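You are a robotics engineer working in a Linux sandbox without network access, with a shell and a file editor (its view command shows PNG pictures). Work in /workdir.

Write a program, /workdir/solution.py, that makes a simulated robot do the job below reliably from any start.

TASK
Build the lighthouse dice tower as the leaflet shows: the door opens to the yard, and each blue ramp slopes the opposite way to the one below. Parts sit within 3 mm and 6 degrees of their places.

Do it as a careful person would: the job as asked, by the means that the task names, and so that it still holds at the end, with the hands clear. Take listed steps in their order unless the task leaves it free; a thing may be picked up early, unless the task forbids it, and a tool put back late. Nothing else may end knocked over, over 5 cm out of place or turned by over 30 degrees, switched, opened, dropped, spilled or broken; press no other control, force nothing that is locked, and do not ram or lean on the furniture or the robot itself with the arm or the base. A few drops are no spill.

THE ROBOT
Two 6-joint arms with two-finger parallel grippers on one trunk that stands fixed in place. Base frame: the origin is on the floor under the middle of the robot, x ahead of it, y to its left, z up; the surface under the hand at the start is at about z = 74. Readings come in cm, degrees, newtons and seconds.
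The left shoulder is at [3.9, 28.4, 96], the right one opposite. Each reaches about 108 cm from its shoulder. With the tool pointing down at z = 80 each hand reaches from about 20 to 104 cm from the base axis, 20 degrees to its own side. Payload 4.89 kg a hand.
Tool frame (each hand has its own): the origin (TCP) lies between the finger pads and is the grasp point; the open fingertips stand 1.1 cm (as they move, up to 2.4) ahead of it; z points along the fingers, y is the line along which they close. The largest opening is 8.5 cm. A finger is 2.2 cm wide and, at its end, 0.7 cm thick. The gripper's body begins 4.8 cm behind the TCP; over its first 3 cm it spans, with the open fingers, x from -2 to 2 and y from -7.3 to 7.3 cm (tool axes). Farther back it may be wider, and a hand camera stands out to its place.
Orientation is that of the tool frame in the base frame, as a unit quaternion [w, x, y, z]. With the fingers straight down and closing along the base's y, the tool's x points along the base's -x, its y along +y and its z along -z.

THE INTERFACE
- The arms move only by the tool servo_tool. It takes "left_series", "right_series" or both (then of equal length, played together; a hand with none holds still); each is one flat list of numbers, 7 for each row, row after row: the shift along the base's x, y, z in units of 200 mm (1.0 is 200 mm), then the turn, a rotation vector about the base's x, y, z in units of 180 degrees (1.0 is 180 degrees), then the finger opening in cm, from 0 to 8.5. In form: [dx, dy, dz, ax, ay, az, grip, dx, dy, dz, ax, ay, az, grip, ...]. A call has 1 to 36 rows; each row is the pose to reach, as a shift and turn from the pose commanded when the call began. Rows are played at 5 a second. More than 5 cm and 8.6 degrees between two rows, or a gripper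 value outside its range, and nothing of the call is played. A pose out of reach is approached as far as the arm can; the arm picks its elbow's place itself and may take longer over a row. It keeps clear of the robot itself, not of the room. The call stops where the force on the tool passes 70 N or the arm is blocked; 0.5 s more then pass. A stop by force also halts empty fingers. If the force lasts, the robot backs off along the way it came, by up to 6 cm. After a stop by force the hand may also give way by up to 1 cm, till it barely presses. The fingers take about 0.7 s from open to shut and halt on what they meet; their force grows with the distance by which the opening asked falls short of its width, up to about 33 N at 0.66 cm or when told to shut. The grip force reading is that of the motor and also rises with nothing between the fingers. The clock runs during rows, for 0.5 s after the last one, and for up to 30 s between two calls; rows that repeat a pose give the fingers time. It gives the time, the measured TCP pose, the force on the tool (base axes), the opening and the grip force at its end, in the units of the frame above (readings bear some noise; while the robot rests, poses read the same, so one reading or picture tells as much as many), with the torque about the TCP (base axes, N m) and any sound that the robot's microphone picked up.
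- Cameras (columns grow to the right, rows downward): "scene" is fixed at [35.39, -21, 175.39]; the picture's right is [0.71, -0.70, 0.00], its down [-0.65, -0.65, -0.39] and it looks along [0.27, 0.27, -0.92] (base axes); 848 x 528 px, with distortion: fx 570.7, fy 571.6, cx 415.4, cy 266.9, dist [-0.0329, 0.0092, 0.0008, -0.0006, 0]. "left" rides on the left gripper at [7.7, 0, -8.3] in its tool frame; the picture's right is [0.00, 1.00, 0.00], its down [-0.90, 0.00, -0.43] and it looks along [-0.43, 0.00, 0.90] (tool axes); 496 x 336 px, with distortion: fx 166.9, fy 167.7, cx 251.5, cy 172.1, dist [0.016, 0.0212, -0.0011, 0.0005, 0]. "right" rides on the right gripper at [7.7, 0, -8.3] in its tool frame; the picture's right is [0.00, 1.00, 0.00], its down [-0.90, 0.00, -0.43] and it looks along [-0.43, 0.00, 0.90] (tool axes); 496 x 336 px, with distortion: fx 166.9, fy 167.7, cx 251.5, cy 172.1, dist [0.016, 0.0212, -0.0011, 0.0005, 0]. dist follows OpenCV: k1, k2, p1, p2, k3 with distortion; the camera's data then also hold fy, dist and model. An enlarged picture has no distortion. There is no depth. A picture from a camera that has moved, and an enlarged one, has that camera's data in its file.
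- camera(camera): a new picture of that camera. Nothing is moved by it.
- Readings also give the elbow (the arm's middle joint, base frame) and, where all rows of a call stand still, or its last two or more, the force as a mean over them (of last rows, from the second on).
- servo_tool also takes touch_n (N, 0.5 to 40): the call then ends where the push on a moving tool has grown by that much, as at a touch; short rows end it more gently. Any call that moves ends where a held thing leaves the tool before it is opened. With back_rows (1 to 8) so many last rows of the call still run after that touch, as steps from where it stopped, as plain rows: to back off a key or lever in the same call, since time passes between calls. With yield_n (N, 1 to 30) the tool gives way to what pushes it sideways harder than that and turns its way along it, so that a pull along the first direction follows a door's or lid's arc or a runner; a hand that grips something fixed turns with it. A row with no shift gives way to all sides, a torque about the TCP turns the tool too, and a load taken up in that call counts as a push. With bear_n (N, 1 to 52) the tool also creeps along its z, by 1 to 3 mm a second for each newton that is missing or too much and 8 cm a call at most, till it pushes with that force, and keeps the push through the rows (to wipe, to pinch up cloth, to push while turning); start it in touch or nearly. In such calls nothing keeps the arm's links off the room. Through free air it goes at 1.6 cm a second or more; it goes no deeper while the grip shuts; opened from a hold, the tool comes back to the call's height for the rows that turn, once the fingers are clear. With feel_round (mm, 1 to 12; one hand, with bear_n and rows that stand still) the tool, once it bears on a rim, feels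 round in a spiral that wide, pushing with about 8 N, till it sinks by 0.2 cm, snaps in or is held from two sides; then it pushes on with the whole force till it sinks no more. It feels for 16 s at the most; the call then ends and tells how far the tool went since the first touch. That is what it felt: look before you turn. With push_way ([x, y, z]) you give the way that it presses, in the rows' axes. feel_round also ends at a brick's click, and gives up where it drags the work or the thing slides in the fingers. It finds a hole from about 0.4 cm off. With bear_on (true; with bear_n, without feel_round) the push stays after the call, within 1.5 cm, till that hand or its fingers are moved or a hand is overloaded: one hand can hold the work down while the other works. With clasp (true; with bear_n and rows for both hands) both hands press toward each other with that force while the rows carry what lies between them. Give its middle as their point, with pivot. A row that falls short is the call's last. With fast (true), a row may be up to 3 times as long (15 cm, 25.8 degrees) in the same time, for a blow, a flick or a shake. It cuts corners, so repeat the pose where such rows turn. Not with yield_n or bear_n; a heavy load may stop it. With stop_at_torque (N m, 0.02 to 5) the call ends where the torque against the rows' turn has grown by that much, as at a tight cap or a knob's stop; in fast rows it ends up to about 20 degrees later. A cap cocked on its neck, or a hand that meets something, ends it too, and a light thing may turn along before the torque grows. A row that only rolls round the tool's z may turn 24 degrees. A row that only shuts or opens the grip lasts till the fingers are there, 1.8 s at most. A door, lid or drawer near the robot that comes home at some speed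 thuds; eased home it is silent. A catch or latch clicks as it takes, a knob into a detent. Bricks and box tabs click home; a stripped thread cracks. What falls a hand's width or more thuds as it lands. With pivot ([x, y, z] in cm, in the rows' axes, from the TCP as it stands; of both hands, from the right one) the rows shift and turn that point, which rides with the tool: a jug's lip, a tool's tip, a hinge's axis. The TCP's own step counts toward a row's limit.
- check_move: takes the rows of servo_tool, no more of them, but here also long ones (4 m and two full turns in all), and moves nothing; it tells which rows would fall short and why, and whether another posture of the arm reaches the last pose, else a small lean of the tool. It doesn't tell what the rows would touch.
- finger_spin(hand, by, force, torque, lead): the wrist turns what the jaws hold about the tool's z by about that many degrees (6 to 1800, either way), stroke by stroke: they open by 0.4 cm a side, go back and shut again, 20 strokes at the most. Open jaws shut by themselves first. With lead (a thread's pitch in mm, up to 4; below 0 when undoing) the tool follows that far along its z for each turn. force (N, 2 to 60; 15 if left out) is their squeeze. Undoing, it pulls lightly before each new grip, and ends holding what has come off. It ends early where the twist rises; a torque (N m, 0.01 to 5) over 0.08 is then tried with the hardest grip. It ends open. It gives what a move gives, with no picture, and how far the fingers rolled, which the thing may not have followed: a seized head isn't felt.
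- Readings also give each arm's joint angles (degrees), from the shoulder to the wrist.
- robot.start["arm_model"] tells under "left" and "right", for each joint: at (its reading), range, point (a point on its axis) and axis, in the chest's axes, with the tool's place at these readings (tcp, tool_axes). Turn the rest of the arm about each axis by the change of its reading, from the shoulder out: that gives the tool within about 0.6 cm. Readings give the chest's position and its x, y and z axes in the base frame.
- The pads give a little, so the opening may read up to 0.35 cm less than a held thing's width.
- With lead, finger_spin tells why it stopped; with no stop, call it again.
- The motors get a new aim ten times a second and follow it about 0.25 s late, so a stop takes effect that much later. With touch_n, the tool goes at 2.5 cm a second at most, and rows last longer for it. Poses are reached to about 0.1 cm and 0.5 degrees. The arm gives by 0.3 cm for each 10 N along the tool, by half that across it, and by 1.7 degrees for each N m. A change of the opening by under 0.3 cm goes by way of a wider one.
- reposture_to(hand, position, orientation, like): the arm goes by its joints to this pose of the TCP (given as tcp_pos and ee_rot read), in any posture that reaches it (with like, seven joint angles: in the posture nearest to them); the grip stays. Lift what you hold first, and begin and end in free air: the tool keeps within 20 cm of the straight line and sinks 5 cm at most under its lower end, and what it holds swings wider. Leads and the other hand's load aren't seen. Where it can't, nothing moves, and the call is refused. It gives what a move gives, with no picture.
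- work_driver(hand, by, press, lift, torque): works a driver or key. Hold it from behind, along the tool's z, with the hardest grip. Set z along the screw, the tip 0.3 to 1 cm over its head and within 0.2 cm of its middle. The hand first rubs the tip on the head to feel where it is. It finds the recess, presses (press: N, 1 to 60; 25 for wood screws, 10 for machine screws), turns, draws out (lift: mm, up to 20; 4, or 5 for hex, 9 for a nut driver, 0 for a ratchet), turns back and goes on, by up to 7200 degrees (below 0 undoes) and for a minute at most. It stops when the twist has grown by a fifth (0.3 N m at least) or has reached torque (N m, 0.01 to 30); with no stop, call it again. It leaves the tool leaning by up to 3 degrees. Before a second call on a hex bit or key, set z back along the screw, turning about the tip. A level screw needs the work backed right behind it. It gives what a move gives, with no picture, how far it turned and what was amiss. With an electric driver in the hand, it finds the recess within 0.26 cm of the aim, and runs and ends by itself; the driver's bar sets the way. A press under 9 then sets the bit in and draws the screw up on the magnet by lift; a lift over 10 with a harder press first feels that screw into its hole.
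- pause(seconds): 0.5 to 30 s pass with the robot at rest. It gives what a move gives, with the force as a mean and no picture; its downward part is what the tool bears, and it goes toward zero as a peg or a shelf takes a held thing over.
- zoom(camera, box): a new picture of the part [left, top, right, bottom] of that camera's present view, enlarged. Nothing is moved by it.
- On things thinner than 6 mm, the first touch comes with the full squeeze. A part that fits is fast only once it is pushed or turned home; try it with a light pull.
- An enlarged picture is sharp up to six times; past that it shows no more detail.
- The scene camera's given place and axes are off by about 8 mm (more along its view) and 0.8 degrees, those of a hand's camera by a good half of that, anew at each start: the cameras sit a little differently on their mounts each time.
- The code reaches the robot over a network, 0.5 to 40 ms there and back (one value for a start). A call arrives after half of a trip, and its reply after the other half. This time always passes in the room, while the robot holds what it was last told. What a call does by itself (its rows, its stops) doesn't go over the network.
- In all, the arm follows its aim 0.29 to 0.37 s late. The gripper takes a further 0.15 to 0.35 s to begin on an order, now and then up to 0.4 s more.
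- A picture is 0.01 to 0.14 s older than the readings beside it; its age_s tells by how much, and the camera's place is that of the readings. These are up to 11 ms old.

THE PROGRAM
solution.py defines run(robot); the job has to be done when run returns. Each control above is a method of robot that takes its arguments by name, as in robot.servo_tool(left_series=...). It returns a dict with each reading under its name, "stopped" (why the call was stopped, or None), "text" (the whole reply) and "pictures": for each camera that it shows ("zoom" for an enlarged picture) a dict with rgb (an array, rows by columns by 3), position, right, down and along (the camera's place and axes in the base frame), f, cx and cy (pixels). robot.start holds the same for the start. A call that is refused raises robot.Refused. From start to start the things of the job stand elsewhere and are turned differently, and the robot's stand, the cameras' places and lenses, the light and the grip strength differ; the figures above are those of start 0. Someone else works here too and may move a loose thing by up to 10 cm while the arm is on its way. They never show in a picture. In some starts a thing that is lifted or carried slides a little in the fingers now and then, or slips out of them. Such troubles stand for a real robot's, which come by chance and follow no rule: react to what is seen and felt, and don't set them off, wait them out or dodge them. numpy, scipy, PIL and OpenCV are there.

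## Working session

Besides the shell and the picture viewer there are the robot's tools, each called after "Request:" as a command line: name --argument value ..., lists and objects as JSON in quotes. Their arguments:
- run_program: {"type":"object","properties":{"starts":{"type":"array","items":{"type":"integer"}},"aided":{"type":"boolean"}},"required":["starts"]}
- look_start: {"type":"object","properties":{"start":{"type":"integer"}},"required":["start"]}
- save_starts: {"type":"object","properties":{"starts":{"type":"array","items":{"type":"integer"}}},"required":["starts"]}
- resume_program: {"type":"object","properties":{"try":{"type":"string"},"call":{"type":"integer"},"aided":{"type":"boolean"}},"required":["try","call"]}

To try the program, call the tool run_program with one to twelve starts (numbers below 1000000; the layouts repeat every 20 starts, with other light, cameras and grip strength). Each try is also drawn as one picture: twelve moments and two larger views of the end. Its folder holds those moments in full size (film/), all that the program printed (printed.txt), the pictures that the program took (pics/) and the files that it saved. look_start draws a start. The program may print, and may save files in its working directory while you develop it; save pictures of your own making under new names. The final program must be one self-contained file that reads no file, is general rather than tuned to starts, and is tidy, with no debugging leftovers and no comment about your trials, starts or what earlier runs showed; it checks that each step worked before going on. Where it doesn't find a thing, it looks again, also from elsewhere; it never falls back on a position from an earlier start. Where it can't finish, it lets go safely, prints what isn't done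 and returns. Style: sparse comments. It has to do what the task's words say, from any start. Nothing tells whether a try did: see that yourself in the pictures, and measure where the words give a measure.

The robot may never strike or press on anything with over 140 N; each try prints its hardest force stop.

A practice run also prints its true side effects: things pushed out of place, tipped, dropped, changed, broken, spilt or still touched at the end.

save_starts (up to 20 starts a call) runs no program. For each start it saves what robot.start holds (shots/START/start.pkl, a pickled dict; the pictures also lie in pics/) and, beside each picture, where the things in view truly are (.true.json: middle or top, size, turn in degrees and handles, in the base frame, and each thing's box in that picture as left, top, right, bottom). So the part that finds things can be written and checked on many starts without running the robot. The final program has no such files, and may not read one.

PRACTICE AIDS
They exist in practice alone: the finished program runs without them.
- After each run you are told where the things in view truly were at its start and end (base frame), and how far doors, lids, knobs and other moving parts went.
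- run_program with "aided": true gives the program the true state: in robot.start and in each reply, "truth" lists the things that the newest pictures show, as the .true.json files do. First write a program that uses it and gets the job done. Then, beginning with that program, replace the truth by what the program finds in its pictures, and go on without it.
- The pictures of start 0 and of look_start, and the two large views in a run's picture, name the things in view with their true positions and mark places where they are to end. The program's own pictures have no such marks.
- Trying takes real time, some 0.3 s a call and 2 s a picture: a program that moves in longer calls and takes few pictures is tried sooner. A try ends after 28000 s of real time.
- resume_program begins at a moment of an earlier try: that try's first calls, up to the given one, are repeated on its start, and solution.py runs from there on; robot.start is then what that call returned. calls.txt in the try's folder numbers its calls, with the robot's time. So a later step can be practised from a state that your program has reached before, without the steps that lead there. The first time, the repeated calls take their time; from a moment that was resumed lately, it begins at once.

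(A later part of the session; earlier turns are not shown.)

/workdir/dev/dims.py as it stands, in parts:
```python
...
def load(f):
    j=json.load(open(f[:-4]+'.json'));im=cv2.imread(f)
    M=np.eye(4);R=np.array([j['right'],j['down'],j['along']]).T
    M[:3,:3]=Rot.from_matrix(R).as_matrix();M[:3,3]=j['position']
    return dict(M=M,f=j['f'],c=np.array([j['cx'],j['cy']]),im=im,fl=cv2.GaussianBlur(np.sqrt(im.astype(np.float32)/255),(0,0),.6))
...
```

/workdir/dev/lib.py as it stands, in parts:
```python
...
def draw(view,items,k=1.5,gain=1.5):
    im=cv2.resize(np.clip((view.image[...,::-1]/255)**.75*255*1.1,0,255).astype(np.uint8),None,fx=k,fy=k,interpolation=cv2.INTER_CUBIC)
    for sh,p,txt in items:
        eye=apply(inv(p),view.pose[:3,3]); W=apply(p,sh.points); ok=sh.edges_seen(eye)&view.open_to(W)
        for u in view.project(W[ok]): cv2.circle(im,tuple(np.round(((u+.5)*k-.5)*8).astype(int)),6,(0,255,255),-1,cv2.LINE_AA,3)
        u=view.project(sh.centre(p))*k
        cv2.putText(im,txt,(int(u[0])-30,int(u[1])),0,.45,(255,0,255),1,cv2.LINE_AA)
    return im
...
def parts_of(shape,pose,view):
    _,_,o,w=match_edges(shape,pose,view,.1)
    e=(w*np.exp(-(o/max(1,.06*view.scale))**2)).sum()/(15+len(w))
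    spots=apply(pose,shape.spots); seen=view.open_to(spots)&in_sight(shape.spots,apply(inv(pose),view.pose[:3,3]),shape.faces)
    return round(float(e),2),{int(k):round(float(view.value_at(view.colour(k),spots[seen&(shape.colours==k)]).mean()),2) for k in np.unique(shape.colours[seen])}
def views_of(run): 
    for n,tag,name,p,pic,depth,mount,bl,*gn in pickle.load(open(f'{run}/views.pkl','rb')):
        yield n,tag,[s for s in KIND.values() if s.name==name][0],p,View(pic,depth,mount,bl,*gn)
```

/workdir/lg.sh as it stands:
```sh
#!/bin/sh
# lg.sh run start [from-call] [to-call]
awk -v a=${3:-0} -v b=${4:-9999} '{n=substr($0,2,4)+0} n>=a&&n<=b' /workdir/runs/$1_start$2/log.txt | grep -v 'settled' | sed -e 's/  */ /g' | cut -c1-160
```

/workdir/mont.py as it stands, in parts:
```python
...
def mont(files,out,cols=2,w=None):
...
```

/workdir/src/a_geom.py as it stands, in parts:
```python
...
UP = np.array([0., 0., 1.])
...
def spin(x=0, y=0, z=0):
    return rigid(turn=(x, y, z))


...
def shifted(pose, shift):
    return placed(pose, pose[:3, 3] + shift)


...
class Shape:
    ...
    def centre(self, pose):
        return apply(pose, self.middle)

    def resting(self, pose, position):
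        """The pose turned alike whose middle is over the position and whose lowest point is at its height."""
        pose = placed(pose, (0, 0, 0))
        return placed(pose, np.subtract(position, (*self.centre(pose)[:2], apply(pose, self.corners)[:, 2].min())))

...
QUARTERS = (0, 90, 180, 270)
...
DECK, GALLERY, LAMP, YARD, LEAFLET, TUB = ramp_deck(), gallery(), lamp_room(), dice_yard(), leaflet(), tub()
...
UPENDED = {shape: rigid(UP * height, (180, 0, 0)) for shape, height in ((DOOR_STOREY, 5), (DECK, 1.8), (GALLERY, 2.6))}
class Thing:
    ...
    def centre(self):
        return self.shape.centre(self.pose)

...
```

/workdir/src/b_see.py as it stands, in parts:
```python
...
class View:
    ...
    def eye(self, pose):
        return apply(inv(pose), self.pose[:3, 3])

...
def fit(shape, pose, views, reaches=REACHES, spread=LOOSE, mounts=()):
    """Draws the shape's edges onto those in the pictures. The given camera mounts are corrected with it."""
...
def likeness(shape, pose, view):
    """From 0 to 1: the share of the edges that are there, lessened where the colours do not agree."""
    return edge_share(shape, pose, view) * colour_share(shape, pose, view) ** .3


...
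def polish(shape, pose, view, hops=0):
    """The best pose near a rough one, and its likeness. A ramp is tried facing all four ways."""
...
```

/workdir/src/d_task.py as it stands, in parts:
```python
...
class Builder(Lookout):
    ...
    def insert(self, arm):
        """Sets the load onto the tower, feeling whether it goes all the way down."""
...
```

```bash
cd /workdir && for s in 202 205 208 219; do echo "=== $s"; ./lg.sh 015 $s | grep -v 'inhand \|touch at\| tower \|centred' | cut -c1-140 | awk 'NR>11' | head -48; done
```

```text
=== 202
[ 46 92.7 35] door [53.43 -7.65 74.86] yaw -105.4 tilt 0.2 0.78 like 0.82 d=[-0.07 0.15 -0.04] yaw -105.0 tilt 0
[ 46 92.7 36] CHOSE green door storey [53.43 -7.65 74.86] yaw -105.4 tilt 0.2 right (180, 0) False
[ 48 96.0 37] inspect True [53.41 -7.64 74.88] yaw -105.3 tilt 0.6 like 0.78 d=[-0.09 0.14 -0.02] yaw -105.0 tilt 0
[ 55 110.4 37] INJECT tumble green door storey [ 50.84 -10.14 88.04] yaw -104.2 tilt 71.5
[ 56 112.4 37] SOUND heard: thud
[ 57 115.0 37] TROUBLE in play Trouble('the green door storey slipped out')
[ 61 125.5 38] confirm False levels 0 [56.72 12.59 75.38] yaw -90.0 tilt 0.0 False
[ 85 156.2 42] confirm False levels 0 [56.7 12.63 75.38] yaw -89.8 tilt 0.0 False
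[ 88 162.6 44] around [52.07 -6.06 75.98] None
[106 181.2 48] REVIEWED 0 [56.7 12.63 73.98] yaw -89.8 tilt 0.0
[106 181.2 48] TROUBLE in advance Trouble('the green door storey is not in sight')
[109 190.0 48] confirm False levels 0 [56.7 12.63 75.38] yaw -89.8 tilt 0.0 False
[133 221.7 52] confirm False levels 0 [56.71 12.63 75.38] yaw -89.8 tilt 0.0 False
[150 236.6 60] REVIEWED 0 [56.71 12.63 73.98] yaw -89.8 tilt 0.0
[150 236.6 60] TROUBLE in advance Trouble('the green door storey is not in sight')
[153 249.8 60] confirm False levels 0 [56.71 12.63 75.38] yaw -89.8 tilt 0.0 False
[177 280.2 64] confirm False levels 0 [56.73 12.65 75.38] yaw -89.8 tilt 0.0 False
[194 295.1 67] REVIEWED 0 [56.73 12.65 73.98] yaw -89.8 tilt 0.0
[194 295.1 67] TROUBLE in advance Trouble('the green door storey is not in sight')
[197 303.2 67] confirm False levels 0 [56.73 12.65 75.38] yaw -89.8 tilt 0.0 False
[221 334.4 70] confirm False levels 0 [56.71 12.61 75.38] yaw -89.8 tilt 0.0 False
[238 350.1 80] stock green door storey [46.08 1.05 79.76] yaw 85.7 tilt 153.2
[238 350.1 80] REVIEWED 0 [56.71 12.61 73.98] yaw -89.8 tilt 0.0
[249 383.4 82] door [46.08 1.05 79.76] yaw 85.7 tilt 153.2 -0.01 like 0.19 d=[-0.72 0.42 -0.07] yaw 77.0 tilt 138
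[251 388.6 85] around [47.18 0.82 77.53] None
[251 388.6 85] TROUBLE in advance Trouble('the green door storey is not in sight')
[253 393.4 85] confirm False levels 0 [56.71 12.61 75.38] yaw -89.8 tilt 0.0 False
[277 424.4 89] confirm False levels 0 [56.7 12.68 75.38] yaw -89.8 tilt 0.0 False
[294 439.5 93] REVIEWED 0 [56.7 12.68 73.98] yaw -89.8 tilt 0.0
[294 439.5 93] TROUBLE in advance Trouble('the green door storey is not in sight')
[297 448.3 94] confirm False levels 0 [56.7 12.68 75.38] yaw -89.8 tilt 0.0 False
[321 481.4 99] confirm False levels 0 [56.72 12.64 75.38] yaw -89.8 tilt 0.0 False
[338 496.8 108] REVIEWED 0 [56.72 12.64 73.98] yaw -89.8 tilt 0.0
[338 496.8 108] TROUBLE in advance Trouble('the green door storey is not in sight')
[341 511.1 109] confirm False levels 0 [56.72 12.64 75.38] yaw -89.8 tilt 0.0 False
[365 543.4 114] confirm False levels 0 [56.72 12.62 75.38] yaw -89.8 tilt 0.0 False
[382 558.4 118] REVIEWED 0 [56.72 12.62 73.98] yaw -89.8 tilt 0.0
[382 558.4 118] TROUBLE in advance Trouble('the green door storey is not in sight')
[385 566.9 119] confirm False levels 0 [56.72 12.62 75.38] yaw -89.8 tilt 0.0 False
[409 600.1 123] confirm False levels 0 [56.69 12.61 75.38] yaw -89.8 tilt 0.0 False
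[426 615.1 132] REVIEWED 0 [56.69 12.61 73.98] yaw -89.8 tilt 0.0
[426 615.1 132] TROUBLE in advance Trouble('the green door storey is not in sight')
[429 629.1 133] confirm False levels 0 [56.69 12.61 75.38] yaw -89.8 tilt 0.0 False
=== 205
[ 45 85.8 33] door [43.74 6.16 73.92] yaw 112.6 tilt 0.1 0.58 like 0.84 d=[ 0.04 -0.14 -0.08] yaw 113.0 tilt 0
[ 45 85.8 34] CHOSE green door storey [43.74 6.16 73.92] yaw 112.6 tilt 0.1 left (180, 0) False
[ 47 89.2 35] inspect True [43.72 6.19 73.94] yaw 112.6 tilt 0.1 like 0.76 d=[ 0.02 -0.11 -0.06] yaw 113.0 tilt 0
[ 54 104.2 35] INJECT tumble green door storey [45.51 10.53 87.83] yaw 112.2 tilt 70.8
[ 55 106.0 35] SOUND heard: thud
[ 56 108.5 35] TROUBLE in play Trouble('the green door storey slipped out')
[ 59 115.8 36] confirm False levels 0 [56.83 17.39 75.35] yaw -89.9 tilt 0.0 False
[ 83 146.8 40] confirm False levels 0 [56.81 17.39 75.35] yaw -89.7 tilt 0.0 False
[ 85 149.4 42] stock green door storey [46.63 2.85 78.96] yaw -126.9 tilt 179.8
[ 85 149.4 42] around [47.03 6.71 75.95] None
[ 85 149.4 42] REVIEWED 0 [56.81 17.39 73.95] yaw -89.7 tilt 0.0
[ 87 155.7 43] door [46.62 2.96 78.87] yaw 24.8 tilt 179.8 0.39 like 0.85 d=[ 0.02 0.07 -0.13] yaw -92.0 tilt 180
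[ 87 155.7 73] CHOSE green door storey [46.62 2.96 78.87] yaw 24.8 tilt 179.8 right (270, -135) [33.5 -6. 76.54] yaw 90.0 tilt 90.0
[ 91 196.9 75] inspect True [46.75 2.86 78.92] yaw 143.8 tilt 179.8 like 0.75 d=[ 0.16 -0.05 -0.08] yaw -92.0 tilt 180
[ 94 204.4 75] TROUBLE in pick Trouble('the fingers met something on the way to the green door storey')
[ 98 214.9 75] confirm False levels 0 [56.81 17.39 75.35] yaw -89.7 tilt 0.0 False
[122 243.5 79] confirm False levels 0 [56.8 17.39 75.35] yaw -89.6 tilt 0.0 False
[122 243.5 79] REVIEWED 0 [56.8 17.39 73.95] yaw -89.6 tilt 0.0
[122 243.5 105] CHOSE green door storey [46.75 2.86 78.92] yaw 143.8 tilt 179.8 right (270, -135) [33.5 -6. 76.54] yaw 90.0 tilt 90.0
[126 280.7 107] inspect True [46.72 2.87 78.89] yaw 146.1 tilt 179.8 like 0.77 d=[ 0.13 -0.04 -0.11] yaw -92.0 tilt 180
[129 288.1 107] TROUBLE in pick Trouble('the fingers met something on the way to the green door storey')
[133 298.6 108] confirm False levels 0 [56.8 17.39 75.35] yaw -89.6 tilt 0.0 False
[157 331.0 112] confirm False levels 0 [56.82 17.4 75.35] yaw -89.7 tilt 0.0 False
[157 331.0 112] REVIEWED 0 [56.82 17.4 73.95] yaw -89.7 tilt 0.0
[157 331.0 144] CHOSE green door storey [46.72 2.87 78.89] yaw 146.1 tilt 179.8 right (270, -135) [33.5 -6. 76.54] yaw 90.0 tilt 90.0
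[161 371.5 146] inspect True [46.73 2.82 78.9 ] yaw 128.9 tilt 179.6 like 0.76 d=[ 0.14 -0.1 -0.1 ] yaw -92.0 tilt 180
[164 379.4 146] TROUBLE in pick Trouble('the fingers met something on the way to the green door storey')
[168 389.9 147] confirm False levels 0 [56.82 17.4 75.35] yaw -89.7 tilt 0.0 False
[192 421.1 152] confirm False levels 0 [56.82 17.44 75.35] yaw -89.7 tilt 0.0 False
[192 421.1 152] REVIEWED 0 [56.82 17.44 73.95] yaw -89.7 tilt 0.0
[192 421.1 184] CHOSE green door storey [46.73 2.82 78.9 ] yaw 128.9 tilt 179.6 right (270, -135) [33.5 -6. 76.54] yaw 90.0 tilt 90.0
[196 461.5 188] inspect True [46.73 2.85 78.88] yaw 162.1 tilt 179.7 like 0.76 d=[ 0.14 -0.06 -0.12] yaw -92.0 tilt 180
[199 470.4 188] TROUBLE in pick Trouble('the fingers met something on the way to the green door storey')
[203 481.0 188] confirm False levels 0 [56.82 17.44 75.35] yaw -89.7 tilt 0.0 False
[227 513.8 194] confirm False levels 0 [56.81 17.39 75.35] yaw -89.7 tilt 0.0 False
[227 513.8 194] REVIEWED 0 [56.81 17.39 73.95] yaw -89.7 tilt 0.0
[227 513.8 231] CHOSE green door storey [46.73 2.85 78.88] yaw 162.1 tilt 179.7 right (270, -135) [33.5 -6. 76.54] yaw 90.0 tilt 90.0
[231 554.3 234] inspect True [46.74 2.85 78.92] yaw 108.0 tilt 179.8 like 0.74 d=[ 0.14 -0.06 -0.08] yaw -92.0 tilt 180
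[234 562.5 234] TROUBLE in pick Trouble('the fingers met something on the way to the green door storey')
[238 573.0 235] confirm False levels 0 [56.81 17.39 75.35] yaw -89.7 tilt 0.0 False
[262 602.8 240] confirm False levels 0 [56.82 17.41 75.35] yaw -89.7 tilt 0.0 False
[262 602.8 240] REVIEWED 0 [56.82 17.41 73.95] yaw -89.7 tilt 0.0
[262 602.8 267] CHOSE green door storey [46.74 2.85 78.92] yaw 108.0 tilt 179.8 right (270, -135) [33.5 -6. 76.54] yaw 90.0 tilt 90.0
[266 642.5 339] inspect True [46.73 2.89 78.9 ] yaw 138.3 tilt 179.7 like 0.75 d=[ 0.14 -0.02 -0.1 ] yaw -92.0 tilt 180
[269 653.1 339] TROUBLE in pick Trouble('the fingers met something on the way to the green door storey')
[273 665.8 339] confirm False levels 0 [56.82 17.41 75.35] yaw -89.7 tilt 0.0 False
[297 733.5 344] confirm False levels 0 [56.77 17.38 75.35] yaw -89.5 tilt 0.0 False
[297 733.5 344] REVIEWED 0 [56.77 17.38 73.95] yaw -89.5 tilt 0.0
=== 208
[ 47 97.0 35] door [ 66.16 -38.18 74.75] yaw -0.1 tilt 0.2 -0.0 like 0.10 
[ 50 103.4 36] stock green door storey [ 71.41 -32.7 74.82] yaw 2.4 tilt 0.5
[ 50 103.4 36] around [ 66.15 -38.18 77.25] None
[ 53 110.8 36] door [ 71.38 -32.71 74.87] yaw 2.4 tilt 0.3 0.8 like 0.84 d=[ 0.07 -0.02 -0.03] yaw 2.0 tilt 0
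[ 53 110.8 38] CHOSE green door storey [ 71.38 -32.71 74.87] yaw 2.4 tilt 0.3 right (90, 0) False
[ 56 120.9 38] inspect True [ 71.37 -32.69 74.84] yaw 2.5 tilt 0.4 like 0.73 d=[ 0.08 0.02 -0.06] yaw 2.0 tilt 0
[ 63 135.2 39] INJECT carry green door storey [66.73 -2.97 82.31] yaw -75.7 tilt 0.2
[ 65 140.0 39] TROUBLE in play Trouble('the green door storey slipped out')
[ 68 143.8 39] confirm False levels 0 [61.87 2.45 75.41] yaw -89.9 tilt 0.0 False
[ 94 184.7 44] confirm False levels 0 [61.86 2.47 75.4 ] yaw -89.8 tilt 0.0 False
[ 97 192.6 46] stock green door storey [67.78 -1.07 74.95] yaw -107.8 tilt 21.3
[ 97 192.6 46] around [65.96 2.47 76.01] None
[ 97 192.6 46] REVIEWED 0 [61.86 2.47 74. ] yaw -89.8 tilt 0.0
[100 201.5 47] door [67.79 -0.93 74.87] yaw -107.6 tilt 21.4 0.58 like 0.86 d=[ 0.06 -0.01 -0.1 ] yaw -108.0 tilt 22
[100 201.5 48] CHOSE green door storey [67.79 -0.93 74.87] yaw -107.6 tilt 21.4 right (180, 0) False
[102 205.3 51] inspect True [67.79 -0.96 74.89] yaw -107.7 tilt 21.4 like 0.80 d=[ 0.05 -0.05 -0.09] yaw -108.0 tilt 22
[160 281.2 54] INSERTED [ 0.11 0.04 -0.02] q [ 27.6 42.5 84. 126.4 89.8 -62.2]
[165 286.9 55] door [61.98 2.48 75.31] yaw -90.2 tilt 0.2 0.37 like 0.85 d=[ 0.07 -0.02 -0.09] yaw -90.0 tilt 0
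[165 286.9 55] confirm True levels 1 [61.98 2.48 75.31] yaw -90.2 tilt 0.2 False
[167 289.7 59] wayup True ramp deck [ 47.83 -16.01 73.85] yaw 162.2 tilt 0.6 [0.82, 0.73] like 0.81 d=[ 0.14 0.08 -0.1 ] yaw 162.0 tilt 0
[169 296.4 62] wayup True ramp deck [ 82.59 -29.58 73.93] yaw -87.0 tilt 0.5 [0.77, 0.7] like 0.76 d=[ 0.07 -0.08 -0.02] yaw -87.0 tilt 0
[171 303.0 65] wayup True ramp deck [ 41.89 -33.01 73.87] yaw -3.8 tilt 0.4 [0.8, 0.74] like 0.79 d=[ 0.08 0.08 -0.08] yaw -4.0 tilt 0
[171 303.0 67] CHOSE ramp deck [ 47.83 -16.01 73.85] yaw 162.2 tilt 0.6 right (270, 0) False
[173 309.8 67] inspect True [ 47.82 -16.1 74. ] yaw 161.7 tilt 0.5 like 0.78 d=[ 0.1 -0. 0.05] yaw 162.0 tilt 0
[180 324.4 68] INJECT tumble ramp deck [ 52.86 -12.62 86.14] yaw 162.0 tilt 65.7
[182 328.9 68] TROUBLE in play Trouble('the ramp deck slipped out')
[185 336.2 69] confirm False levels 1 [61.98 2.48 79.85] yaw 89.8 tilt 0.0 like 0.18 
[189 341.7 69] door [61.96 2.46 75.37] yaw -89.8 tilt 0.3 0.34 like 0.85 d=[ 0.04 -0.03 -0.03] yaw -90.0 tilt 0
[189 341.7 69] confirm True levels 1 [61.96 2.46 75.37] yaw -89.8 tilt 0.3 False
[191 344.6 73] stock ramp deck [63.5 -3.18 77.63] yaw -90.2 tilt 159.3
[191 344.6 73] around [ 52.13 -14.5 76.01] None
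[191 344.6 73] REVIEWED 1 [61.88 2.48 73.95] yaw -90.0 tilt 0.0
[193 350.4 77] wayup True ramp deck [63.4 -3.2 77.83] yaw -88.6 tilt 158.8 [0.75, 0.67] like 0.74 d=[ 0.1 -0.1 -0.01] yaw 89.0 tilt 159
[193 350.4 79] CHOSE ramp deck [ 82.59 -29.58 73.93] yaw -87.0 tilt 0.5 right (0, 0) False
[195 359.7 80] inspect True [ 82.54 -29.6 73.94] yaw -86.9 tilt 0.6 like 0.85 d=[ 0.04 -0.08 -0.01] yaw -87.0 tilt 0
[216 392.8 82] INSERTED [-0.02 0.01 0.06] q [ 27.9 40.7 83.7 124.8 90.2 -62.4]
[220 398.1 83] confirm True levels 2 [61.88 2.47 79.9 ] yaw 90.2 tilt 0.6 like 0.82 d=[ 0.07 -0.05 0.05] yaw 90.0 tilt 0
[220 398.1 85] CHOSE white storey [ 67.93 -18.66 74.82] yaw 29.4 tilt 0.5 right (270, 0) False
[222 406.6 86] inspect True [ 67.91 -18.65 74.89] yaw 29.5 tilt 0.3 like 0.84 d=[ 0.1 -0.04 -0.01] yaw 29.0 tilt 0
[233 425.4 87] INJECT over white storey [61.04 2.38 84.55] yaw -89.4 tilt 0.1
[235 430.0 87] TROUBLE in play Trouble('the white storey slipped out')
[238 433.8 88] confirm False levels 2 [61.9 2.43 81.14] yaw -89.5 tilt 0.0 like 0.15 d=[ 0. -0.07 1.64] yaw 90.0 tilt 0
[240 435.5 89] confirm True levels 2 [61.94 2.46 79.88] yaw 90.5 tilt 0.5 like 0.81 d=[ 0.02 -0.04 0.03] yaw 90.0 tilt 0
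[243 443.4 90] around [60.92 2.44 76.01] None
[260 459.6 99] REVIEWED 2 [61.88 2.48 73.95] yaw -90.0 tilt 0.0
[260 459.6 101] CHOSE white storey [64.63 30.37 74.84] yaw 13.2 tilt 0.5 left (270, 0) False
[263 475.6 102] inspect True [64.57 30.31 74.9 ] yaw 13.2 tilt 0.3 like 0.79 d=[ 0.07 -0.08 0. ] yaw 103.0 tilt 0
[281 505.0 104] INSERTED [-0.06 -0.07 -0.08] q [ 23.9 35.3 88.8 124.3 89.9 24.3]
=== 219
[ 54 111.5 35] door [ 49.78 -17.37 73.9 ] yaw -79.4 tilt 0.4 0.59 like 0.85 d=[-0.11 0.12 -0.1 ] yaw -79.0 tilt 0
[ 54 111.5 37] CHOSE green door storey [ 49.78 -17.37 73.9 ] yaw -79.4 tilt 0.4 right (90, 0) False
[ 56 116.9 37] inspect True [ 49.82 -17.38 73.93] yaw -79.2 tilt 1.0 like 0.76 d=[-0.09 0.08 -0.07] yaw -79.0 tilt 0
[ 63 131.7 38] INJECT tumble green door storey [ 45.98 -19.72 82.55] yaw -77.8 tilt 69.4
[ 65 137.0 38] TROUBLE in play Trouble('the green door storey slipped out')
[ 69 146.1 38] confirm False levels 0 [66.7 7.54 75.37] yaw -89.9 tilt 0.0 False
[ 93 177.3 42] confirm False levels 0 [66.68 7.57 75.37] yaw -89.9 tilt 0.0 False
[ 96 183.7 44] around [ 50.07 -18.9 75.97] None
[114 201.7 48] stock green door storey [49.03 -9.91 76.57] yaw 123.8 tilt 89.4
[114 201.7 48] REVIEWED 0 [66.68 7.57 73.97] yaw -89.9 tilt 0.0
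[114 201.7 50] CHOSE green door storey [49.03 -9.91 76.57] yaw 123.8 tilt 89.4 right (180, -30) False
[116 210.4 52] inspect True [48.93 -9.83 76.49] yaw 123.8 tilt 89.9 like 0.79 d=[-0.17 0.09 -0.1 ] yaw -46.0 tilt 90
[142 254.9 57] INSERTED [-0.02 0.01 0.05] q [ 20.5 46.9 85.1 143.2 62.1 -66.9]
[147 261.5 58] door [66.68 7.56 75.32] yaw -89.8 tilt 0.2 0.36 like 0.82 d=[-0.12 0.05 -0.08] yaw -90.0 tilt 0
[147 261.5 58] confirm True levels 1 [66.68 7.56 75.32] yaw -89.8 tilt 0.2 False
[150 269.6 61] wayup True ramp deck [78.36 2.06 73.91] yaw -60.7 tilt 0.4 [0.8, 0.71] like 0.79 d=[-0.05 0.06 -0.04] yaw -61.0 tilt 0
[153 279.5 64] wayup True ramp deck [78.57 -9.83 74.52] yaw 148.2 tilt 12.8 [0.75, 0.53] like 0.74 d=[-0.03 0.03 -0.08] yaw 148.0 tilt 13
[155 285.2 68] wayup True ramp deck [ 53.93 -27.95 73.84] yaw -65.0 tilt 0.4 [0.84, 0.76] like 0.83 d=[-0.08 0.04 -0.11] yaw -65.0 tilt 0
[155 285.2 69] CHOSE ramp deck [78.36 2.06 73.91] yaw -60.7 tilt 0.4 left (270, 0) False
[158 297.8 70] inspect True [78.33 2.03 74.02] yaw -60.7 tilt 0.5 like 0.81 d=[-0.06 0.03 0.07] yaw -61.0 tilt 0
[165 312.7 71] INJECT tumble ramp deck [78.44 0.03 87.07] yaw -61.0 tilt 46.4
[166 314.8 71] SOUND heard: thud
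[167 317.2 71] TROUBLE in play Trouble('the ramp deck slipped out')
[171 326.7 72] confirm False levels 1 [66.68 7.56 79.78] yaw 90.2 tilt 0.0 like 0.21 
[175 332.1 72] door [66.7 7.62 75.3 ] yaw -89.8 tilt 0.2 0.52 like 0.84 d=[-0.1 0.12 -0.1 ] yaw -90.0 tilt 0
[175 332.1 72] confirm True levels 1 [66.7 7.62 75.3 ] yaw -89.8 tilt 0.2 False
[178 339.7 76] around [77.13 -0.79 75.97] None
[196 364.9 108] stock ramp deck [58.6 -2.16 76.91] yaw -170.9 tilt 73.9
[196 364.9 108] REVIEWED 1 [66.7 7.59 73.88] yaw -90.0 tilt 0.0
[196 364.9 138] CHOSE ramp deck [78.57 -9.83 74.52] yaw 148.2 tilt 12.8 right (270, 0) False
[198 398.0 141] inspect True [78.53 -9.87 74.52] yaw 147.9 tilt 12.2 like 0.81 d=[-0.08 -0.02 -0.06] yaw 148.0 tilt 13
[222 435.0 145] INSERTED [-0.02 -0.08 -0.03] q [ 29.5 48.7 67.9 117. 90.6 29.4]
[226 440.0 146] confirm True levels 2 [66.72 7.55 79.8 ] yaw 90.2 tilt 0.5 like 0.80 d=[-0.09 0.05 -0.05] yaw 90.0 tilt 0
[226 440.0 148] CHOSE white storey [51.04 -1.44 73.98] yaw 68.9 tilt 0.3 left (270, 0) False
[229 450.3 149] inspect True [51.09 -1.44 73.94] yaw 68.8 tilt 0.5 like 0.80 d=[-0.03 0.06 -0.06] yaw -21.0 tilt 0
[249 479.8 151] INSERTED [-0.04 -0.03 0.01] q [ 18.5 36.8 86. 122.9 89.9 19. ]
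[252 483.8 151] confirm True levels 3 [66.66 7.57 81.13] yaw -89.6 tilt 0.3 like 0.78 d=[-0.03 0.07 -0.07] yaw 0.0 tilt 0
[252 483.8 183] CHOSE ramp deck [ 53.93 -27.95 73.84] yaw -65.0 tilt 0.4 right (90, 0) False
[255 519.6 185] inspect True [ 53.92 -27.95 73.82] yaw -64.9 tilt 0.8 like 0.81 d=[-0.11 0.04 -0.13] yaw -65.0 tilt 0
[262 535.0 186] INJECT tumble ramp deck [ 58.02 -26.03 83.25] yaw -64.4 tilt 62.4
[264 539.7 186] TROUBLE in play Trouble('the ramp deck slipped out')
[268 549.2 187] confirm False levels 3 [66.66 7.57 84.67] yaw -89.6 tilt 0.0 like 0.15 
[270 551.1 187] confirm True levels 3 [66.67 7.6 81.13] yaw -89.6 tilt 0.3 like 0.76 d=[-0.02 0.09 -0.07] yaw 0.0 tilt 0
[273 557.3 192] stock ramp deck [ 60.04 -24.34 77.29] yaw 130.9 tilt 179.3
[273 557.3 192] around [ 56.35 -26.86 75.97] None
[273 557.3 192] REVIEWED 3 [66.7 7.59 73.88] yaw -90.0 tilt 0.0
[275 564.3 197] wayup True ramp deck [ 60.35 -24.19 74.77] yaw -49.2 tilt 0.4 [0.83, 0.75] like 0.82 d=[-0.06 0.1 -0.08] yaw -49.0 tilt 0
[275 564.3 228] CHOSE ramp deck [ 60.35 -24.19 74.77] yaw -49.2 tilt 0.4 right (90, 0) False
```

```bash
cd /workdir && ./lg.sh 015 213 40 215 | grep -v 'touch at\|centred\|stock' | cut -c1-150 | head -70; echo; ./lg.sh 014 157 | grep -B8 -A6 'no clear' | cut -c1-150
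```

```text
[ 43 62.2 10] calibrated [71.9 17.48 73.99] yaw -90.0 tilt 0.0 [(array([ 0.28, 0.22, -0.38]), array([ 0.1 , 0.21, -0.11])), (array([-0.05, 0.01, 0.63]
[ 43 62.2 13] tubs ['[79.48 62.1 74.65] yaw -0.1 tilt 0.0', '[ 79.62 -38.51 74.34] yaw -0.3 tilt 0.0']
[ 45 88.1 31] door [85.09 14.42 73.9 ] yaw -133.4 tilt 0.3 0.51 like 0.81 d=[ 0.18 0.02 -0.1 ] yaw -133.0 tilt 0
[ 45 88.1 32] CHOSE green door storey [85.09 14.42 73.9 ] yaw -133.4 tilt 0.3 left (90, 0) False
[ 47 93.2 32] inspect True [85.07 14.34 73.97] yaw -133.2 tilt 0.6 like 0.75 d=[ 0.15 -0.04 -0.03] yaw -133.0 tilt 0
[ 53 103.5 33] inhand [-0.15, 0.037, 1.982] [ 0.14 0.02 -4.48] yaw -90.0 tilt 0.5 5.17 like 0.78 d=[ 0.16 -0.12 -0.12] yaw -133.0 tilt 0
[ 54 107.3 33] INJECT tumble green door storey [88.55 13.55 81.81] yaw -133.5 tilt 55.5
[ 56 111.9 33] TROUBLE in play Trouble('the green door storey slipped out')
[ 59 118.0 33] confirm False levels 0 [71.9 17.48 75.39] yaw -90.0 tilt 0.0 False
[ 83 149.7 37] confirm False levels 0 [71.89 17.47 75.38] yaw -89.8 tilt 0.0 False
[ 85 151.9 39] around [85.77 16.1 75.99] None
[ 85 151.9 39] REVIEWED 0 [71.89 17.47 73.98] yaw -89.8 tilt 0.0
[ 85 151.9 69] CHOSE green door storey [80.7 12.09 76.78] yaw -133.0 tilt 91.3 left (90, -90) [43.5 0. 76.58] yaw -90.0 tilt 90.0
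[ 87 183.6 71] inspect True [80.81 12. 76.52] yaw -131.7 tilt 89.7 like 0.71 d=[ 0.18 -0.06 -0.06] yaw -127.0 tilt 90
[ 93 195.6 72] TROUBLE in look_in_hand Trouble('the green door storey cannot be made out in the hand')
[ 98 210.7 73] SET DOWN [44.17 1.85 76.51] yaw -135.3 tilt 89.8
[100 213.0 73] confirm False levels 0 [71.89 17.47 75.38] yaw -89.8 tilt 0.0 False
[124 242.1 77] confirm False levels 0 [71.88 17.46 75.39] yaw -89.6 tilt 0.0 False
[124 242.1 77] REVIEWED 0 [71.88 17.46 73.99] yaw -89.6 tilt 0.0
[124 242.1 78] CHOSE green door storey [44.17 1.85 76.51] yaw -135.3 tilt 89.8 right (90, -30) False
[127 250.3 80] inspect True [47.64 -1.49 76.49] yaw 134.9 tilt 89.8 like 0.82 d=[ 0.07 0.08 -0.1 ] yaw 135.0 tilt 90
[127 250.3 81] CHOSE green door storey [47.64 -1.49 76.49] yaw 134.9 tilt 89.8 left (180, 45) False
[130 261.1 84] inspect True [47.73 -1.67 76.6 ] yaw 135.0 tilt 90.4 like 0.75 d=[ 0.17 -0.1 -0.02] yaw 135.0 tilt 90
[136 273.4 84] inhand [-0.626, 0.037, 1.645] [ 2.37 0.04 -3.43] yaw -179.4 tilt 44.4 5.2 like 0.84 d=[ 0.14 -0.09 0.02] yaw -137.0 tilt 90
[139 280.8 85] tower [71.89 17.45 73.91] yaw -89.9 tilt 0.0 moved [ 0. -0.01 -0.08] like 0.72 d=[ 0.09 -0.05 -0.04] yaw -90.0 tilt 0
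[140 280.8 85] inhand [-0.608, -0.083, 1.744] [ 2.27 -0.1 -3.62] yaw -179.8 tilt 41.6 5.2 like 0.77 d=[ 0.07 -0.04 0.05] yaw -90.0 tilt 2
[143 285.2 85] inhand [-0.633, -0.072, 1.695] [ 2.28 -0.07 -3.57] yaw 180.0 tilt 41.3 5.2 like 0.70 d=[0.07 0.03 0.01] yaw -90.0 tilt 0
[153 295.6 85] inhand [-0.633, -0.116, 1.727] [ 2.27 -0.12 -3.61] yaw -179.9 tilt 41.1 5.2 like 0.73 d=[0.05 0.04 0.08] yaw -90.0 tilt 0
[159 303.7 86] tower [71.87 17.47 73.87] yaw -89.9 tilt 0.0 moved [-0.02 0.02 -0.04] like 0.71 d=[ 0.08 -0.03 -0.08] yaw -90.0 tilt 0
[160 303.7 86] inhand [-0.692, -0.088, 1.799] [ 2.36 -0.1 -3.66] yaw -179.9 tilt 41.8 5.2 like 0.77 d=[ 0.11 -0.03 -0.03] yaw -90.0 tilt 1
[161 306.3 86] STOPPED stopped in row 4 (left hand): the held thing left the tool; the commanded pose is now the measured one
[161 306.3 86] TROUBLE in play Trouble('the green door storey slipped out')
[164 313.2 87] confirm False levels 0 [71.87 17.47 75.27] yaw -89.9 tilt 0.0 False
[188 346.6 91] confirm False levels 0 [71.87 17.45 75.39] yaw -89.7 tilt 0.0 False
[190 348.7 93] around [71.8 18.22 75.99] None
[207 365.9 97] REVIEWED 0 [71.87 17.45 73.99] yaw -89.7 tilt 0.0
[207 365.9 108] CHOSE green door storey [72.77 21.55 78.42] yaw 173.7 tilt 91.8 left (270, -45) [46. 0. 73.99] yaw 0.0 tilt 0.0
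[210 386.9 111] inspect True [72.9 22.32 75.22] yaw 89.4 tilt 28.3 like 0.68 d=[-0.02 0.1 -0.08] yaw -90.0 tilt 32

[199 348.3 63] touch at [71.88 2.56 94.09] short 0.38 [0.4, -0.1, 0.7]
[199 348.3 63] INSERTED [ 0.02 -0.01 -0.01] q [ 24.3 45.1 56.1 100.8 89.8 23.7]
[202 352.1 63] confirm True levels 7 [71.84 2.67 90.7 ] yaw -89.4 tilt 0.3 like 0.77 d=[-0.06 0.06 -0.1 ] yaw 1.0 tilt 0
[202 352.1 65] CHOSE black gallery [82.18 8.97 74.58] yaw 10.7 tilt 13.7 left (180, 0) False
[206 364.1 67] inspect True [82.07 8.85 74.62] yaw 11.9 tilt 14.4 like 0.69 d=[ 0.03 -0.03 -0.02] yaw -170.0 tilt 15
[206 364.1 68] CHOSE black gallery [82.07 8.85 74.62] yaw 11.9 tilt 14.4 left (270, -15) False
[208 370.8 70] inspect True [82.18 8.97 74.48] yaw 10.9 tilt 14.7 like 0.78 d=[-0.02 0.04 -0.16] yaw -170.0 tilt 15
[214 382.3 70] inhand [0.032, 0.022, 1.224] [-0.38 0.01 -2.48] yaw 89.9 tilt 15.3 6.01 like 0.74 d=[-0.01 0.04 -0.09] yaw -169.0 tilt 15
[214 382.3 73] TROUBLE in sight_tower Trouble('no clear way for the left arm')
[217 396.7 74] touch at [46. 0.29 76.37] short 1.19 [-0.2, -0.6, 0.4]
[219 400.5 74] SET DOWN [46.03 -0. 73.88] yaw 180.0 tilt 0.1
[222 408.1 75] confirm False levels 7 [71.84 2.67 94.23] yaw -89.4 tilt 0.0 like 0.11 
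[224 409.6 75] confirm True levels 7 [71.83 2.67 90.71] yaw -89.4 tilt 0.4 like 0.77 d=[-0.08 0.06 -0.09] yaw 1.0 tilt 0
[224 409.6 75] REVIEWED 7 [71.77 2.58 73.98] yaw -90.0 tilt 0.0
[224 409.6 76] CHOSE black gallery [46.03 -0. 73.88] yaw 180.0 tilt 0.1 left (180, 0) False
```

```bash
cd /workdir && ./lg.sh 015 203 55 140 | grep -v 'touch at\|centred' | cut -c1-150 | head -30; echo ...; ./lg.sh 015 203 455 500 | cut -c1-150; python3 - <<'E'
import json,glob
d=json.load(open('/workdir/shots/0/pics/000_scene.true.json'))
d=d if isinstance(d,list) else d
print(json.dumps(d)[:1500])
E
```

```text
[ 59 119.2 37] inhand [-0.086, 0.09, 1.817] [ 0.09 0.09 -4.32] yaw 179.9 tilt 0.1 5.21 like 0.78 d=[ 0.09 0.09 -0.15] yaw 162.0 tilt 0
[ 60 123.4 37] INJECT tumble green door storey [44.11 12.59 83.26] yaw 161.4 tilt 65.8
[ 62 128.2 37] TROUBLE in play Trouble('the green door storey slipped out')
[ 66 138.4 38] confirm False levels 0 [66.87 7.55 75.37] yaw -89.9 tilt 0.0 False
[ 90 170.2 41] confirm False levels 0 [66.89 7.57 75.37] yaw -89.9 tilt 0.0 False
[ 92 172.9 43] stock green door storey [56.14 8.33 79. ] yaw -162.4 tilt 179.4
[ 92 172.9 43] around [47.79 11.28 75.97] None
[ 92 172.9 43] REVIEWED 0 [66.89 7.57 73.97] yaw -89.9 tilt 0.0
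[102 198.0 46] door [56.2 8.41 73.88] yaw -106.5 tilt 0.6 -0.01 like 0.63 d=[ 0.08 0.09 -0.12] yaw -16.0 tilt 180
[102 198.0 48] CHOSE green door storey [56.2 8.41 73.88] yaw -106.5 tilt 0.6 left (90, 0) False
[104 204.1 49] inspect True [56.26 8.34 73.99] yaw -106.5 tilt 0.0 like 0.71 d=[ 0.16 0.04 -0.01] yaw -16.0 tilt 180
[110 215.7 49] inhand [-0.113, 0.088, 1.776] [ 0.13 0.11 -4.28] yaw -89.8 tilt 0.6 5.18 like 0.73 d=[ 0.2 0.08 -0.11] yaw -16.0 tilt 180
[112 218.9 50] tower [66.89 7.57 73.95] yaw -90.0 tilt 0.0 moved [-0.01 -0.01 -0.02] like 0.77 d=[ 0.08 0.07 -0. ] yaw -90.0 tilt 0
[113 218.9 50] inhand [-0.122, 0.083, 1.738] [ 0.14 0.1 -4.24] yaw -89.8 tilt 0.6 5.18 like 0.71 d=[ 0.1 0.05 -0.08] yaw 0.0 tilt 180
[116 223.6 50] inhand [-0.1, 0.067, 1.773] [ 0.11 0.08 -4.27] yaw -89.8 tilt 0.4 5.18 like 0.71 d=[ 0.15 0.09 -0.06] yaw 0.0 tilt 179
[124 234.1 50] INSERTED [-0.01 -0.02 -0.03] q [ 18.3 40.9 87.4 128.3 89.4 18.2]
[134 253.0 52] door [66.8 7.39 80.27] yaw -133.7 tilt 179.7 0.68 like 0.73 d=[ 0.01 -0. -0.13] yaw 0.0 tilt 180
[134 253.0 52] confirm True levels 0 [66.8 7.39 80.27] yaw -133.7 tilt 179.7 False
[134 253.0 77] CHOSE green door storey [66.8 7.39 80.27] yaw -133.7 tilt 179.7 left (90, -120) [41.5 4. 76.56] yaw -90.0 tilt 90.0
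[138 289.8 79] inspect True [66.81 7.37 80.23] yaw 105.2 tilt 179.8 like 0.84 d=[ 0.01 -0.04 -0.17] yaw 0.0 tilt 180
...
[455 1162.2 344] wayup True black gallery [50.16 23.73 76.6 ] yaw 34.9 tilt 179.7 [0.72, 0.47] like 0.70 d=[ 0.07 0.03 -0. ] yaw 81.0 tilt 180
[455 1162.2 354] CHOSE black gallery [50.16 23.73 76.6 ] yaw 34.9 tilt 179.7 left (90, -120) [45.08 0.92 76.95] yaw -45.0 tilt 90.0
[457 1188.2 357] inspect True [50.19 23.72 76.6 ] yaw 148.0 tilt 179.7 like 0.72 d=[0.09 0.01 0. ] yaw 81.0 tilt 180
[463 1206.8 358] inhand [-0.591, 0.057, 1.263] [-0.53 0.06 -0.6 ] yaw -89.6 tilt 120.8 5.99 like 0.76 d=[0.1 0.07 0.03] yaw 81.0 tilt 180
[466 1221.4 358] touch at [45.27 0.64 77.89] short 1.1 [0.0, 0.5, 0.3]
[468 1227.0 358] SET DOWN [45.2 0.78 77.11] yaw -135.3 tilt 90.2
[468 1227.0 359] CHOSE black gallery [45.2 0.78 77.11] yaw -135.3 tilt 90.2 right (90, -30) False
[471 1237.6 362] inspect True [44.14 1.91 76.09] yaw -135.1 tilt 98.7 like 0.57 d=[-1.04 1.21 -1.11] yaw 45.0 tilt 90
[471 1237.6 363] CHOSE black gallery [44.14 1.91 76.09] yaw -135.1 tilt 98.7 right (90, -45) False
[473 1252.1 366] inspect True [44.81 1. 76.74] yaw -135.4 tilt 93.2 like 0.53 d=[-0.36 0.29 -0.33] yaw 45.0 tilt 90
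[479 1271.9 368] TROUBLE in look_in_hand Trouble('the black gallery cannot be made out in the hand')
[480 1281.9 369] STOPPED stopped in row 20 (right hand): the held thing left the tool; the commanded pose is now the measured one
[480 1281.9 369] TROUBLE in play Trouble('the black gallery slipped out')
[484 1293.7 370] confirm False levels 7 [66.92 7.49 94.18] yaw -89.7 tilt 0.0 like 0.13 
[486 1297.2 370] confirm True levels 7 [66.89 7.49 90.65] yaw -89.7 tilt 0.3 like 0.75 d=[ 0.09 0.08 -0.15] yaw 0.0 tilt 0
[488 1302.0 372] stock black gallery [33.09 3.74 74.76] yaw 63.3 tilt 2.7
[488 1302.0 372] around [39.1 0.55 75.97] None
[488 1302.0 372] REVIEWED 7 [66.98 7.44 73.9 ] yaw -89.5 tilt 0.0
[490 1308.6 376] wayup True black gallery [33.1 3.6 73.96] yaw 62.9 tilt 0.5 [0.81, 0.51] like 0.80 d=[ 0.09 0.09 -0.04] yaw 63.0 tilt 0
[490 1308.6 378] CHOSE black gallery [33.1 3.6 73.96] yaw 62.9 tilt 0.5 left (270, 0) False
[492 1320.2 379] inspect True [33.08 3.55 74.03] yaw 62.8 tilt 0.7 like 0.78 d=[0.09 0.06 0.03] yaw 63.0 tilt 0
[498 1336.6 380] inhand [-0.038, 0.127, 1.104] [ 0.04 0.14 -2.4 ] yaw 89.9 tilt 0.7 6.01 like 0.81 d=[ 0.05 0.06 -0.09] yaw 63.0 tilt 0
[500 1344.7 381] tower [66.87 7.48 90.65] yaw -89.7 tilt 0.0 moved [-0.02 -0.01 -0.03] like 0.77 d=[ 0.07 0.08 -0.15] yaw 0.0 tilt 0
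{"time_s": 0.0, "things": [{"name": "green door storey", "centre": [79.4, 14.5, 76.5], "size": [5.2, 5.2, 5.0], "yaw": 92.0, "tilt": 0, "foot_top_z": [74.0, 79.0], "box": [437, 177, 475, 222]}, {"name": "ramp deck", "centre": [50.9, -2.0, 75.6], "size": [5.8, 5.8, 3.3], "yaw": -101.0, "tilt": 0, "foot_top_z": [74.0, 77.3], "box": [389, 337, 434, 382]}, {"name": "white storey", "centre": [79.4, -0.1, 76.0], "size": [5.2, 5.2, 4.0], "yaw": -97.0, "tilt": 0, "foot_top_z": [74.0, 78.0], "box": [491, 226, 531, 269]}, {"name": "ramp deck", "centre": [49.6, -20.9, 75.6], "size": [5.8, 5.8, 3.3], "yaw": -50.0, "tilt": 0, "foot_top_z": [74.0, 77.3], "box": [466, 423, 502, 462]}, {"name": "red storey", "centre": [66.3, 38.9, 76.9], "size": [5.2, 5.2, 4.0], "yaw": -153.0, "tilt": 0, "foot_top_z": [74.9, 78.9], "box": [310, 145, 342, 183]}, {"name": "ramp deck", "centre": [67.0, -27.2, 76.5], "size": [5.8, 5.8, 3.3], "yaw": -79.0, "tilt": 0, "foot_top_z": [74.9, 78.2], "box": [556, 371, 602, 419]}, {"name": "white storey", "centre": [56.5, -11.3, 76.6], "size": [5.2, 5.2, 4.0], "yaw": 22.0, "tilt": 11, "foot_top_z": [74.0, 79.2], "box": [452, 351, 491, 393]}, {"name": "black gallery", "centre": [79.2, 26.6, 76.2], "size": [6.0, 6.0, 2.6], "yaw": 141.0, "tilt": 0, "foot_top_z": [74.9, 77.5], "box": [396, 147, 428, 180]}, {"name": "yellow lamp room", "centre": [84.7, -25.4, 76.3], "size": [5.2, 5.2, 5.2], "yaw": -80.0, "tilt": 79, "foot_top_z": [72.9, 79.6], "box": [618, 298, 654, 332]}, {
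```

```bash
cd /workdir && ls runs/015_start213/ | grep -E '^o(08|09|13|14|15|16)' ; ls runs/015_start203 | grep -E '^o(09|10|47)'; ls runs/015_start203/pics | sed -n 20,50p | tr '\n' ' '; cat mont.py
```

```text
o085_around.jpg
o087_inspect.jpg
o093_trouble.jpg
o130_inspect.jpg
o136_hand.jpg
o139_tower.jpg
o140_hand.jpg
o143_hand.jpg
o153_hand.jpg
o159_tower.jpg
o160_hand.jpg
o161_trouble.jpg
o092_around.jpg
o102_door.jpg
o104_inspect.jpg
o471_inspect.jpg
o473_inspect.jpg
o479_trouble.jpg
018_zoom.png 019_zoom.json 019_zoom.png 022_zoom.json 022_zoom.png 023_zoom.json 023_zoom.png 026_zoom.json 026_zoom.png 028_zoom.json 028_zoom.png 030_zoom.json 030_zoom.png 033_zoom.json 033_zoom.png 037_zoom.json 037_zoom.png 041_zoom.json 041_zoom.png 044_zoom.json 044_zoom.png 046_zoom.json 046_zoom.png 049_zoom.json 049_zoom.png 053_zoom.json 053_zoom.png 056_zoom.json 056_zoom.png 060_zoom.json 060_zoom.png import cv2,numpy as np,sys
def mont(files,out,cols=2,w=None):
    ims=[cv2.imread(f) if isinstance(f,str) else f for f in files]
    H=max(i.shape[0] for i in ims);W=max(i.shape[1] for i in ims)
    if w: 
        ims=[cv2.resize(i,(w,int(i.shape[0]*w/i.shape[1])),interpolation=cv2.INTER_AREA if w<i.shape[1] else cv2.INTER_CUBIC) for i in ims]
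        H=max(i.shape[0] for i in ims);W=w
    rows=(len(ims)+cols-1)//cols
    M=np.zeros((rows*H,cols*W,3),np.uint8)
    for k,i in enumerate(ims): M[k//cols*H:k//cols*H+i.shape[0],k%cols*W:k%cols*W+i.shape[1]]=i
    cv2.imwrite(out,M)
if __name__=='__main__':
    mont(sys.argv[4:],sys.argv[1],int(sys.argv[2]),int(sys.argv[3]))
```

```bash
cd /workdir && python3 mont.py /tmp/a.png 3 420 runs/015_start213/o087_inspect.jpg runs/015_start213/o093_trouble.jpg runs/015_start213/o143_hand.jpg runs/015_start203/o471_inspect.jpg runs/015_start203/o473_inspect.jpg runs/015_start203/o479_trouble.jpg; python3 - <<'E'
import sys,json,glob
sys.path.insert(0,'/workdir')
from mont import mont
fs=sorted(glob.glob('/workdir/runs/015_start203/pics/*_zoom.png'))
print([f.split('/')[-1][:3] for f in fs[25:50]])
E
sed -n 88,104p runs/015_start203/calls.txt | cut -c1-140
```

```text
['084', '086', '088', '089', '091', '092', '096', '098', '099', '101', '102', '106', '108', '111', '113', '116', '119', '122', '125', '128', '135', '137', '138', '141', '153']
88 167.7 s zoom
89 170.2 s servo_tool
90 170.3 s zoom
91 172.9 s servo_tool
92 173.0 s zoom
93 179.8 s servo_tool
94 179.8 s zoom
95 185.6 s servo_tool
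96 186.4 s servo_tool
97 186.5 s zoom
98 190.7 s servo_tool
99 190.8 s zoom
100 196.5 s servo_tool
101 198.0 s servo_tool
102 198.1 s zoom
103 204.1 s servo_tool
104 204.2 s zoom
```

View /tmp/a.png

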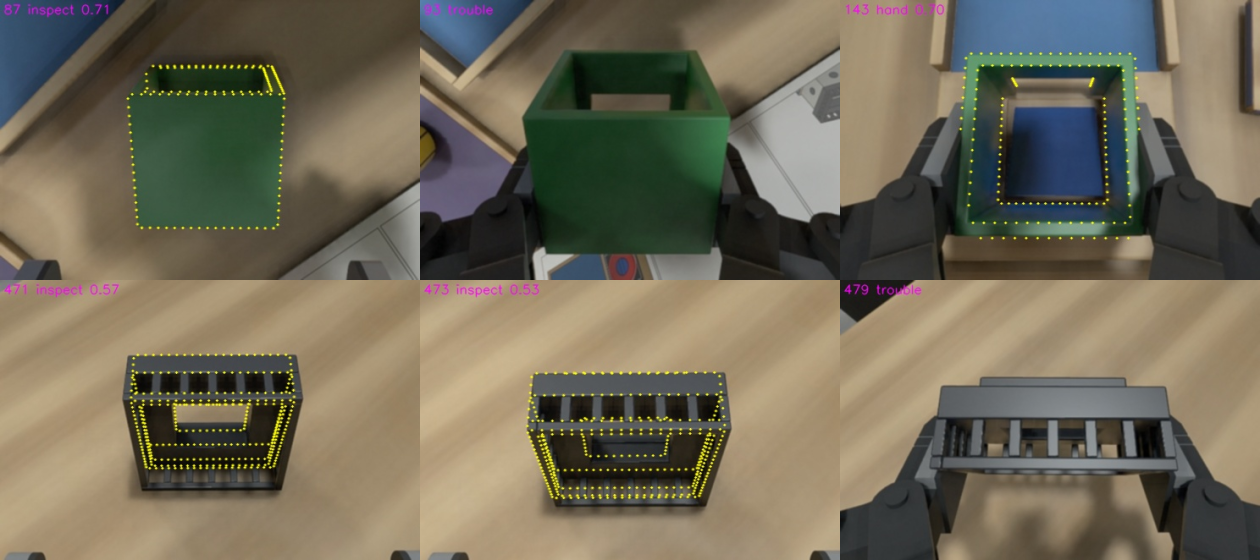

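```bash
cd /workdir/dev && export OMP_NUM_THREADS=1 OPENBLAS_NUM_THREADS=1 && ls ../runs/015_*/views.pkl && cat > t18.py <<'E'
from lib import *
V={n:(tag,sh,p,v) for n,tag,sh,p,v in views_of('/workdir/runs/015_start213') if n in (87,93)}
_,sh,p,v=V[87]; v2=V[93][3]
p2=shifted(p,UP*7.5)
ims=[]
for k,tw in enumerate([spin(z=a)@u for u in (np.eye(4),UPENDED[sh]) for a in QUARTERS]):
    a=polish(sh,p@tw,v,4); b=polish(sh,p2@tw,v2,4)
    print(k,round(a[1],2),round(b[1],2),parts_of(sh,a[0],v),parts_of(sh,b[0],v2),sh.centre(b[0]).round(2))
    if k in (0,1,3,5): ims.append(draw(v2,[(sh,b[0],str(k))],1))
V={n:(tag,sh,p,v) for n,tag,sh,p,v in views_of('/workdir/runs/015_start203') if n in (471,473,479)}
sh=GALLERY
true=sh.resting(spin(z=-135)@spin(y=90),(0,0,74))
for n in (471,473):
    _,_,p,v=V[n]
    c=sh.centre(V[471][2])-(-1.04,1.21,-1.11)
    t=shifted(true,c-sh.centre(true)); print(c)
    for tw in (np.eye(4),UPENDED[sh]):
        q=fit(sh,t@tw,[v]); print(n,likeness(sh,q,v),parts_of(sh,q,v),sh.centre(q)-c); ims.append(draw(v,[(sh,q,'')],1))
mont(ims,'/tmp/a.png',4,400)
E
python3 t18.py
```

```text
../runs/015_start201/views.pkl
../runs/015_start203/views.pkl
../runs/015_start205/views.pkl
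../runs/015_start208/views.pkl
../runs/015_start210/views.pkl
../runs/015_start213/views.pkl
../runs/015_start219/views.pkl
0 0.71 0.48 (0.69, {-3: 1.0, 2: 0.79}) (0.61, {-3: 0.33, 2: 0.93}) [82.92 10.37 83.48]
1 0.46 0.37 (0.45, {-3: 1.0, 2: 0.75}) (0.43, {-3: 0.43, 2: 0.85}) [82.8  10.77 84.05]
2 0.7 0.42 (0.69, {-3: 1.0, 2: 0.84}) (0.52, {-3: 0.31, 2: 0.8}) [82.48 10.17 83.97]
3 0.4 0.23 (0.44, {-3: 0.57, 2: 0.64}) (0.35, {-3: 0.14, 2: 0.87}) [82.72 10.38 83.26]
4 0.65 0.7 (0.62, {-3: 0.83, 2: 0.79}) (0.71, {-3: 0.92, 2: 0.94}) [82.71 10.42 83.93]
5 0.65 0.7 (0.62, {-3: 0.83, 2: 0.79}) (0.71, {-3: 0.93, 2: 0.94}) [82.71 10.42 83.93]
6 0.65 0.7 (0.62, {-3: 0.83, 2: 0.79}) (0.71, {-3: 0.92, 2: 0.94}) [82.71 10.42 83.93]
7 0.42 0.52 (0.47, {-3: 0.55, 2: 0.72}) (0.6, {-3: 0.61, 2: 0.92}) [82.71 10.42 83.94]
[46.09650431 -0.19929384 76.99975212]
471 0.25202766850113434 (0.29, {-9: 0.64, 8: 0.62}) [-0.11845714  0.20326528 -0.29777246]
471 0.2132925124243724 (0.26, {-9: 0.65, 8: 0.39}) [-0.11085901  0.07720856 -0.27728817]
[46.09650431 -0.19929384 76.99975212]
473 0.2440885391313049 (0.29, {-9: 0.67, 8: 0.49}) [-0.00144492 -0.07650581 -0.10063151]
473 0.24238860893184716 (0.26, {-9: 0.68, 8: 0.66}) [-0.15150569  0.09997641 -0.55725922]
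```

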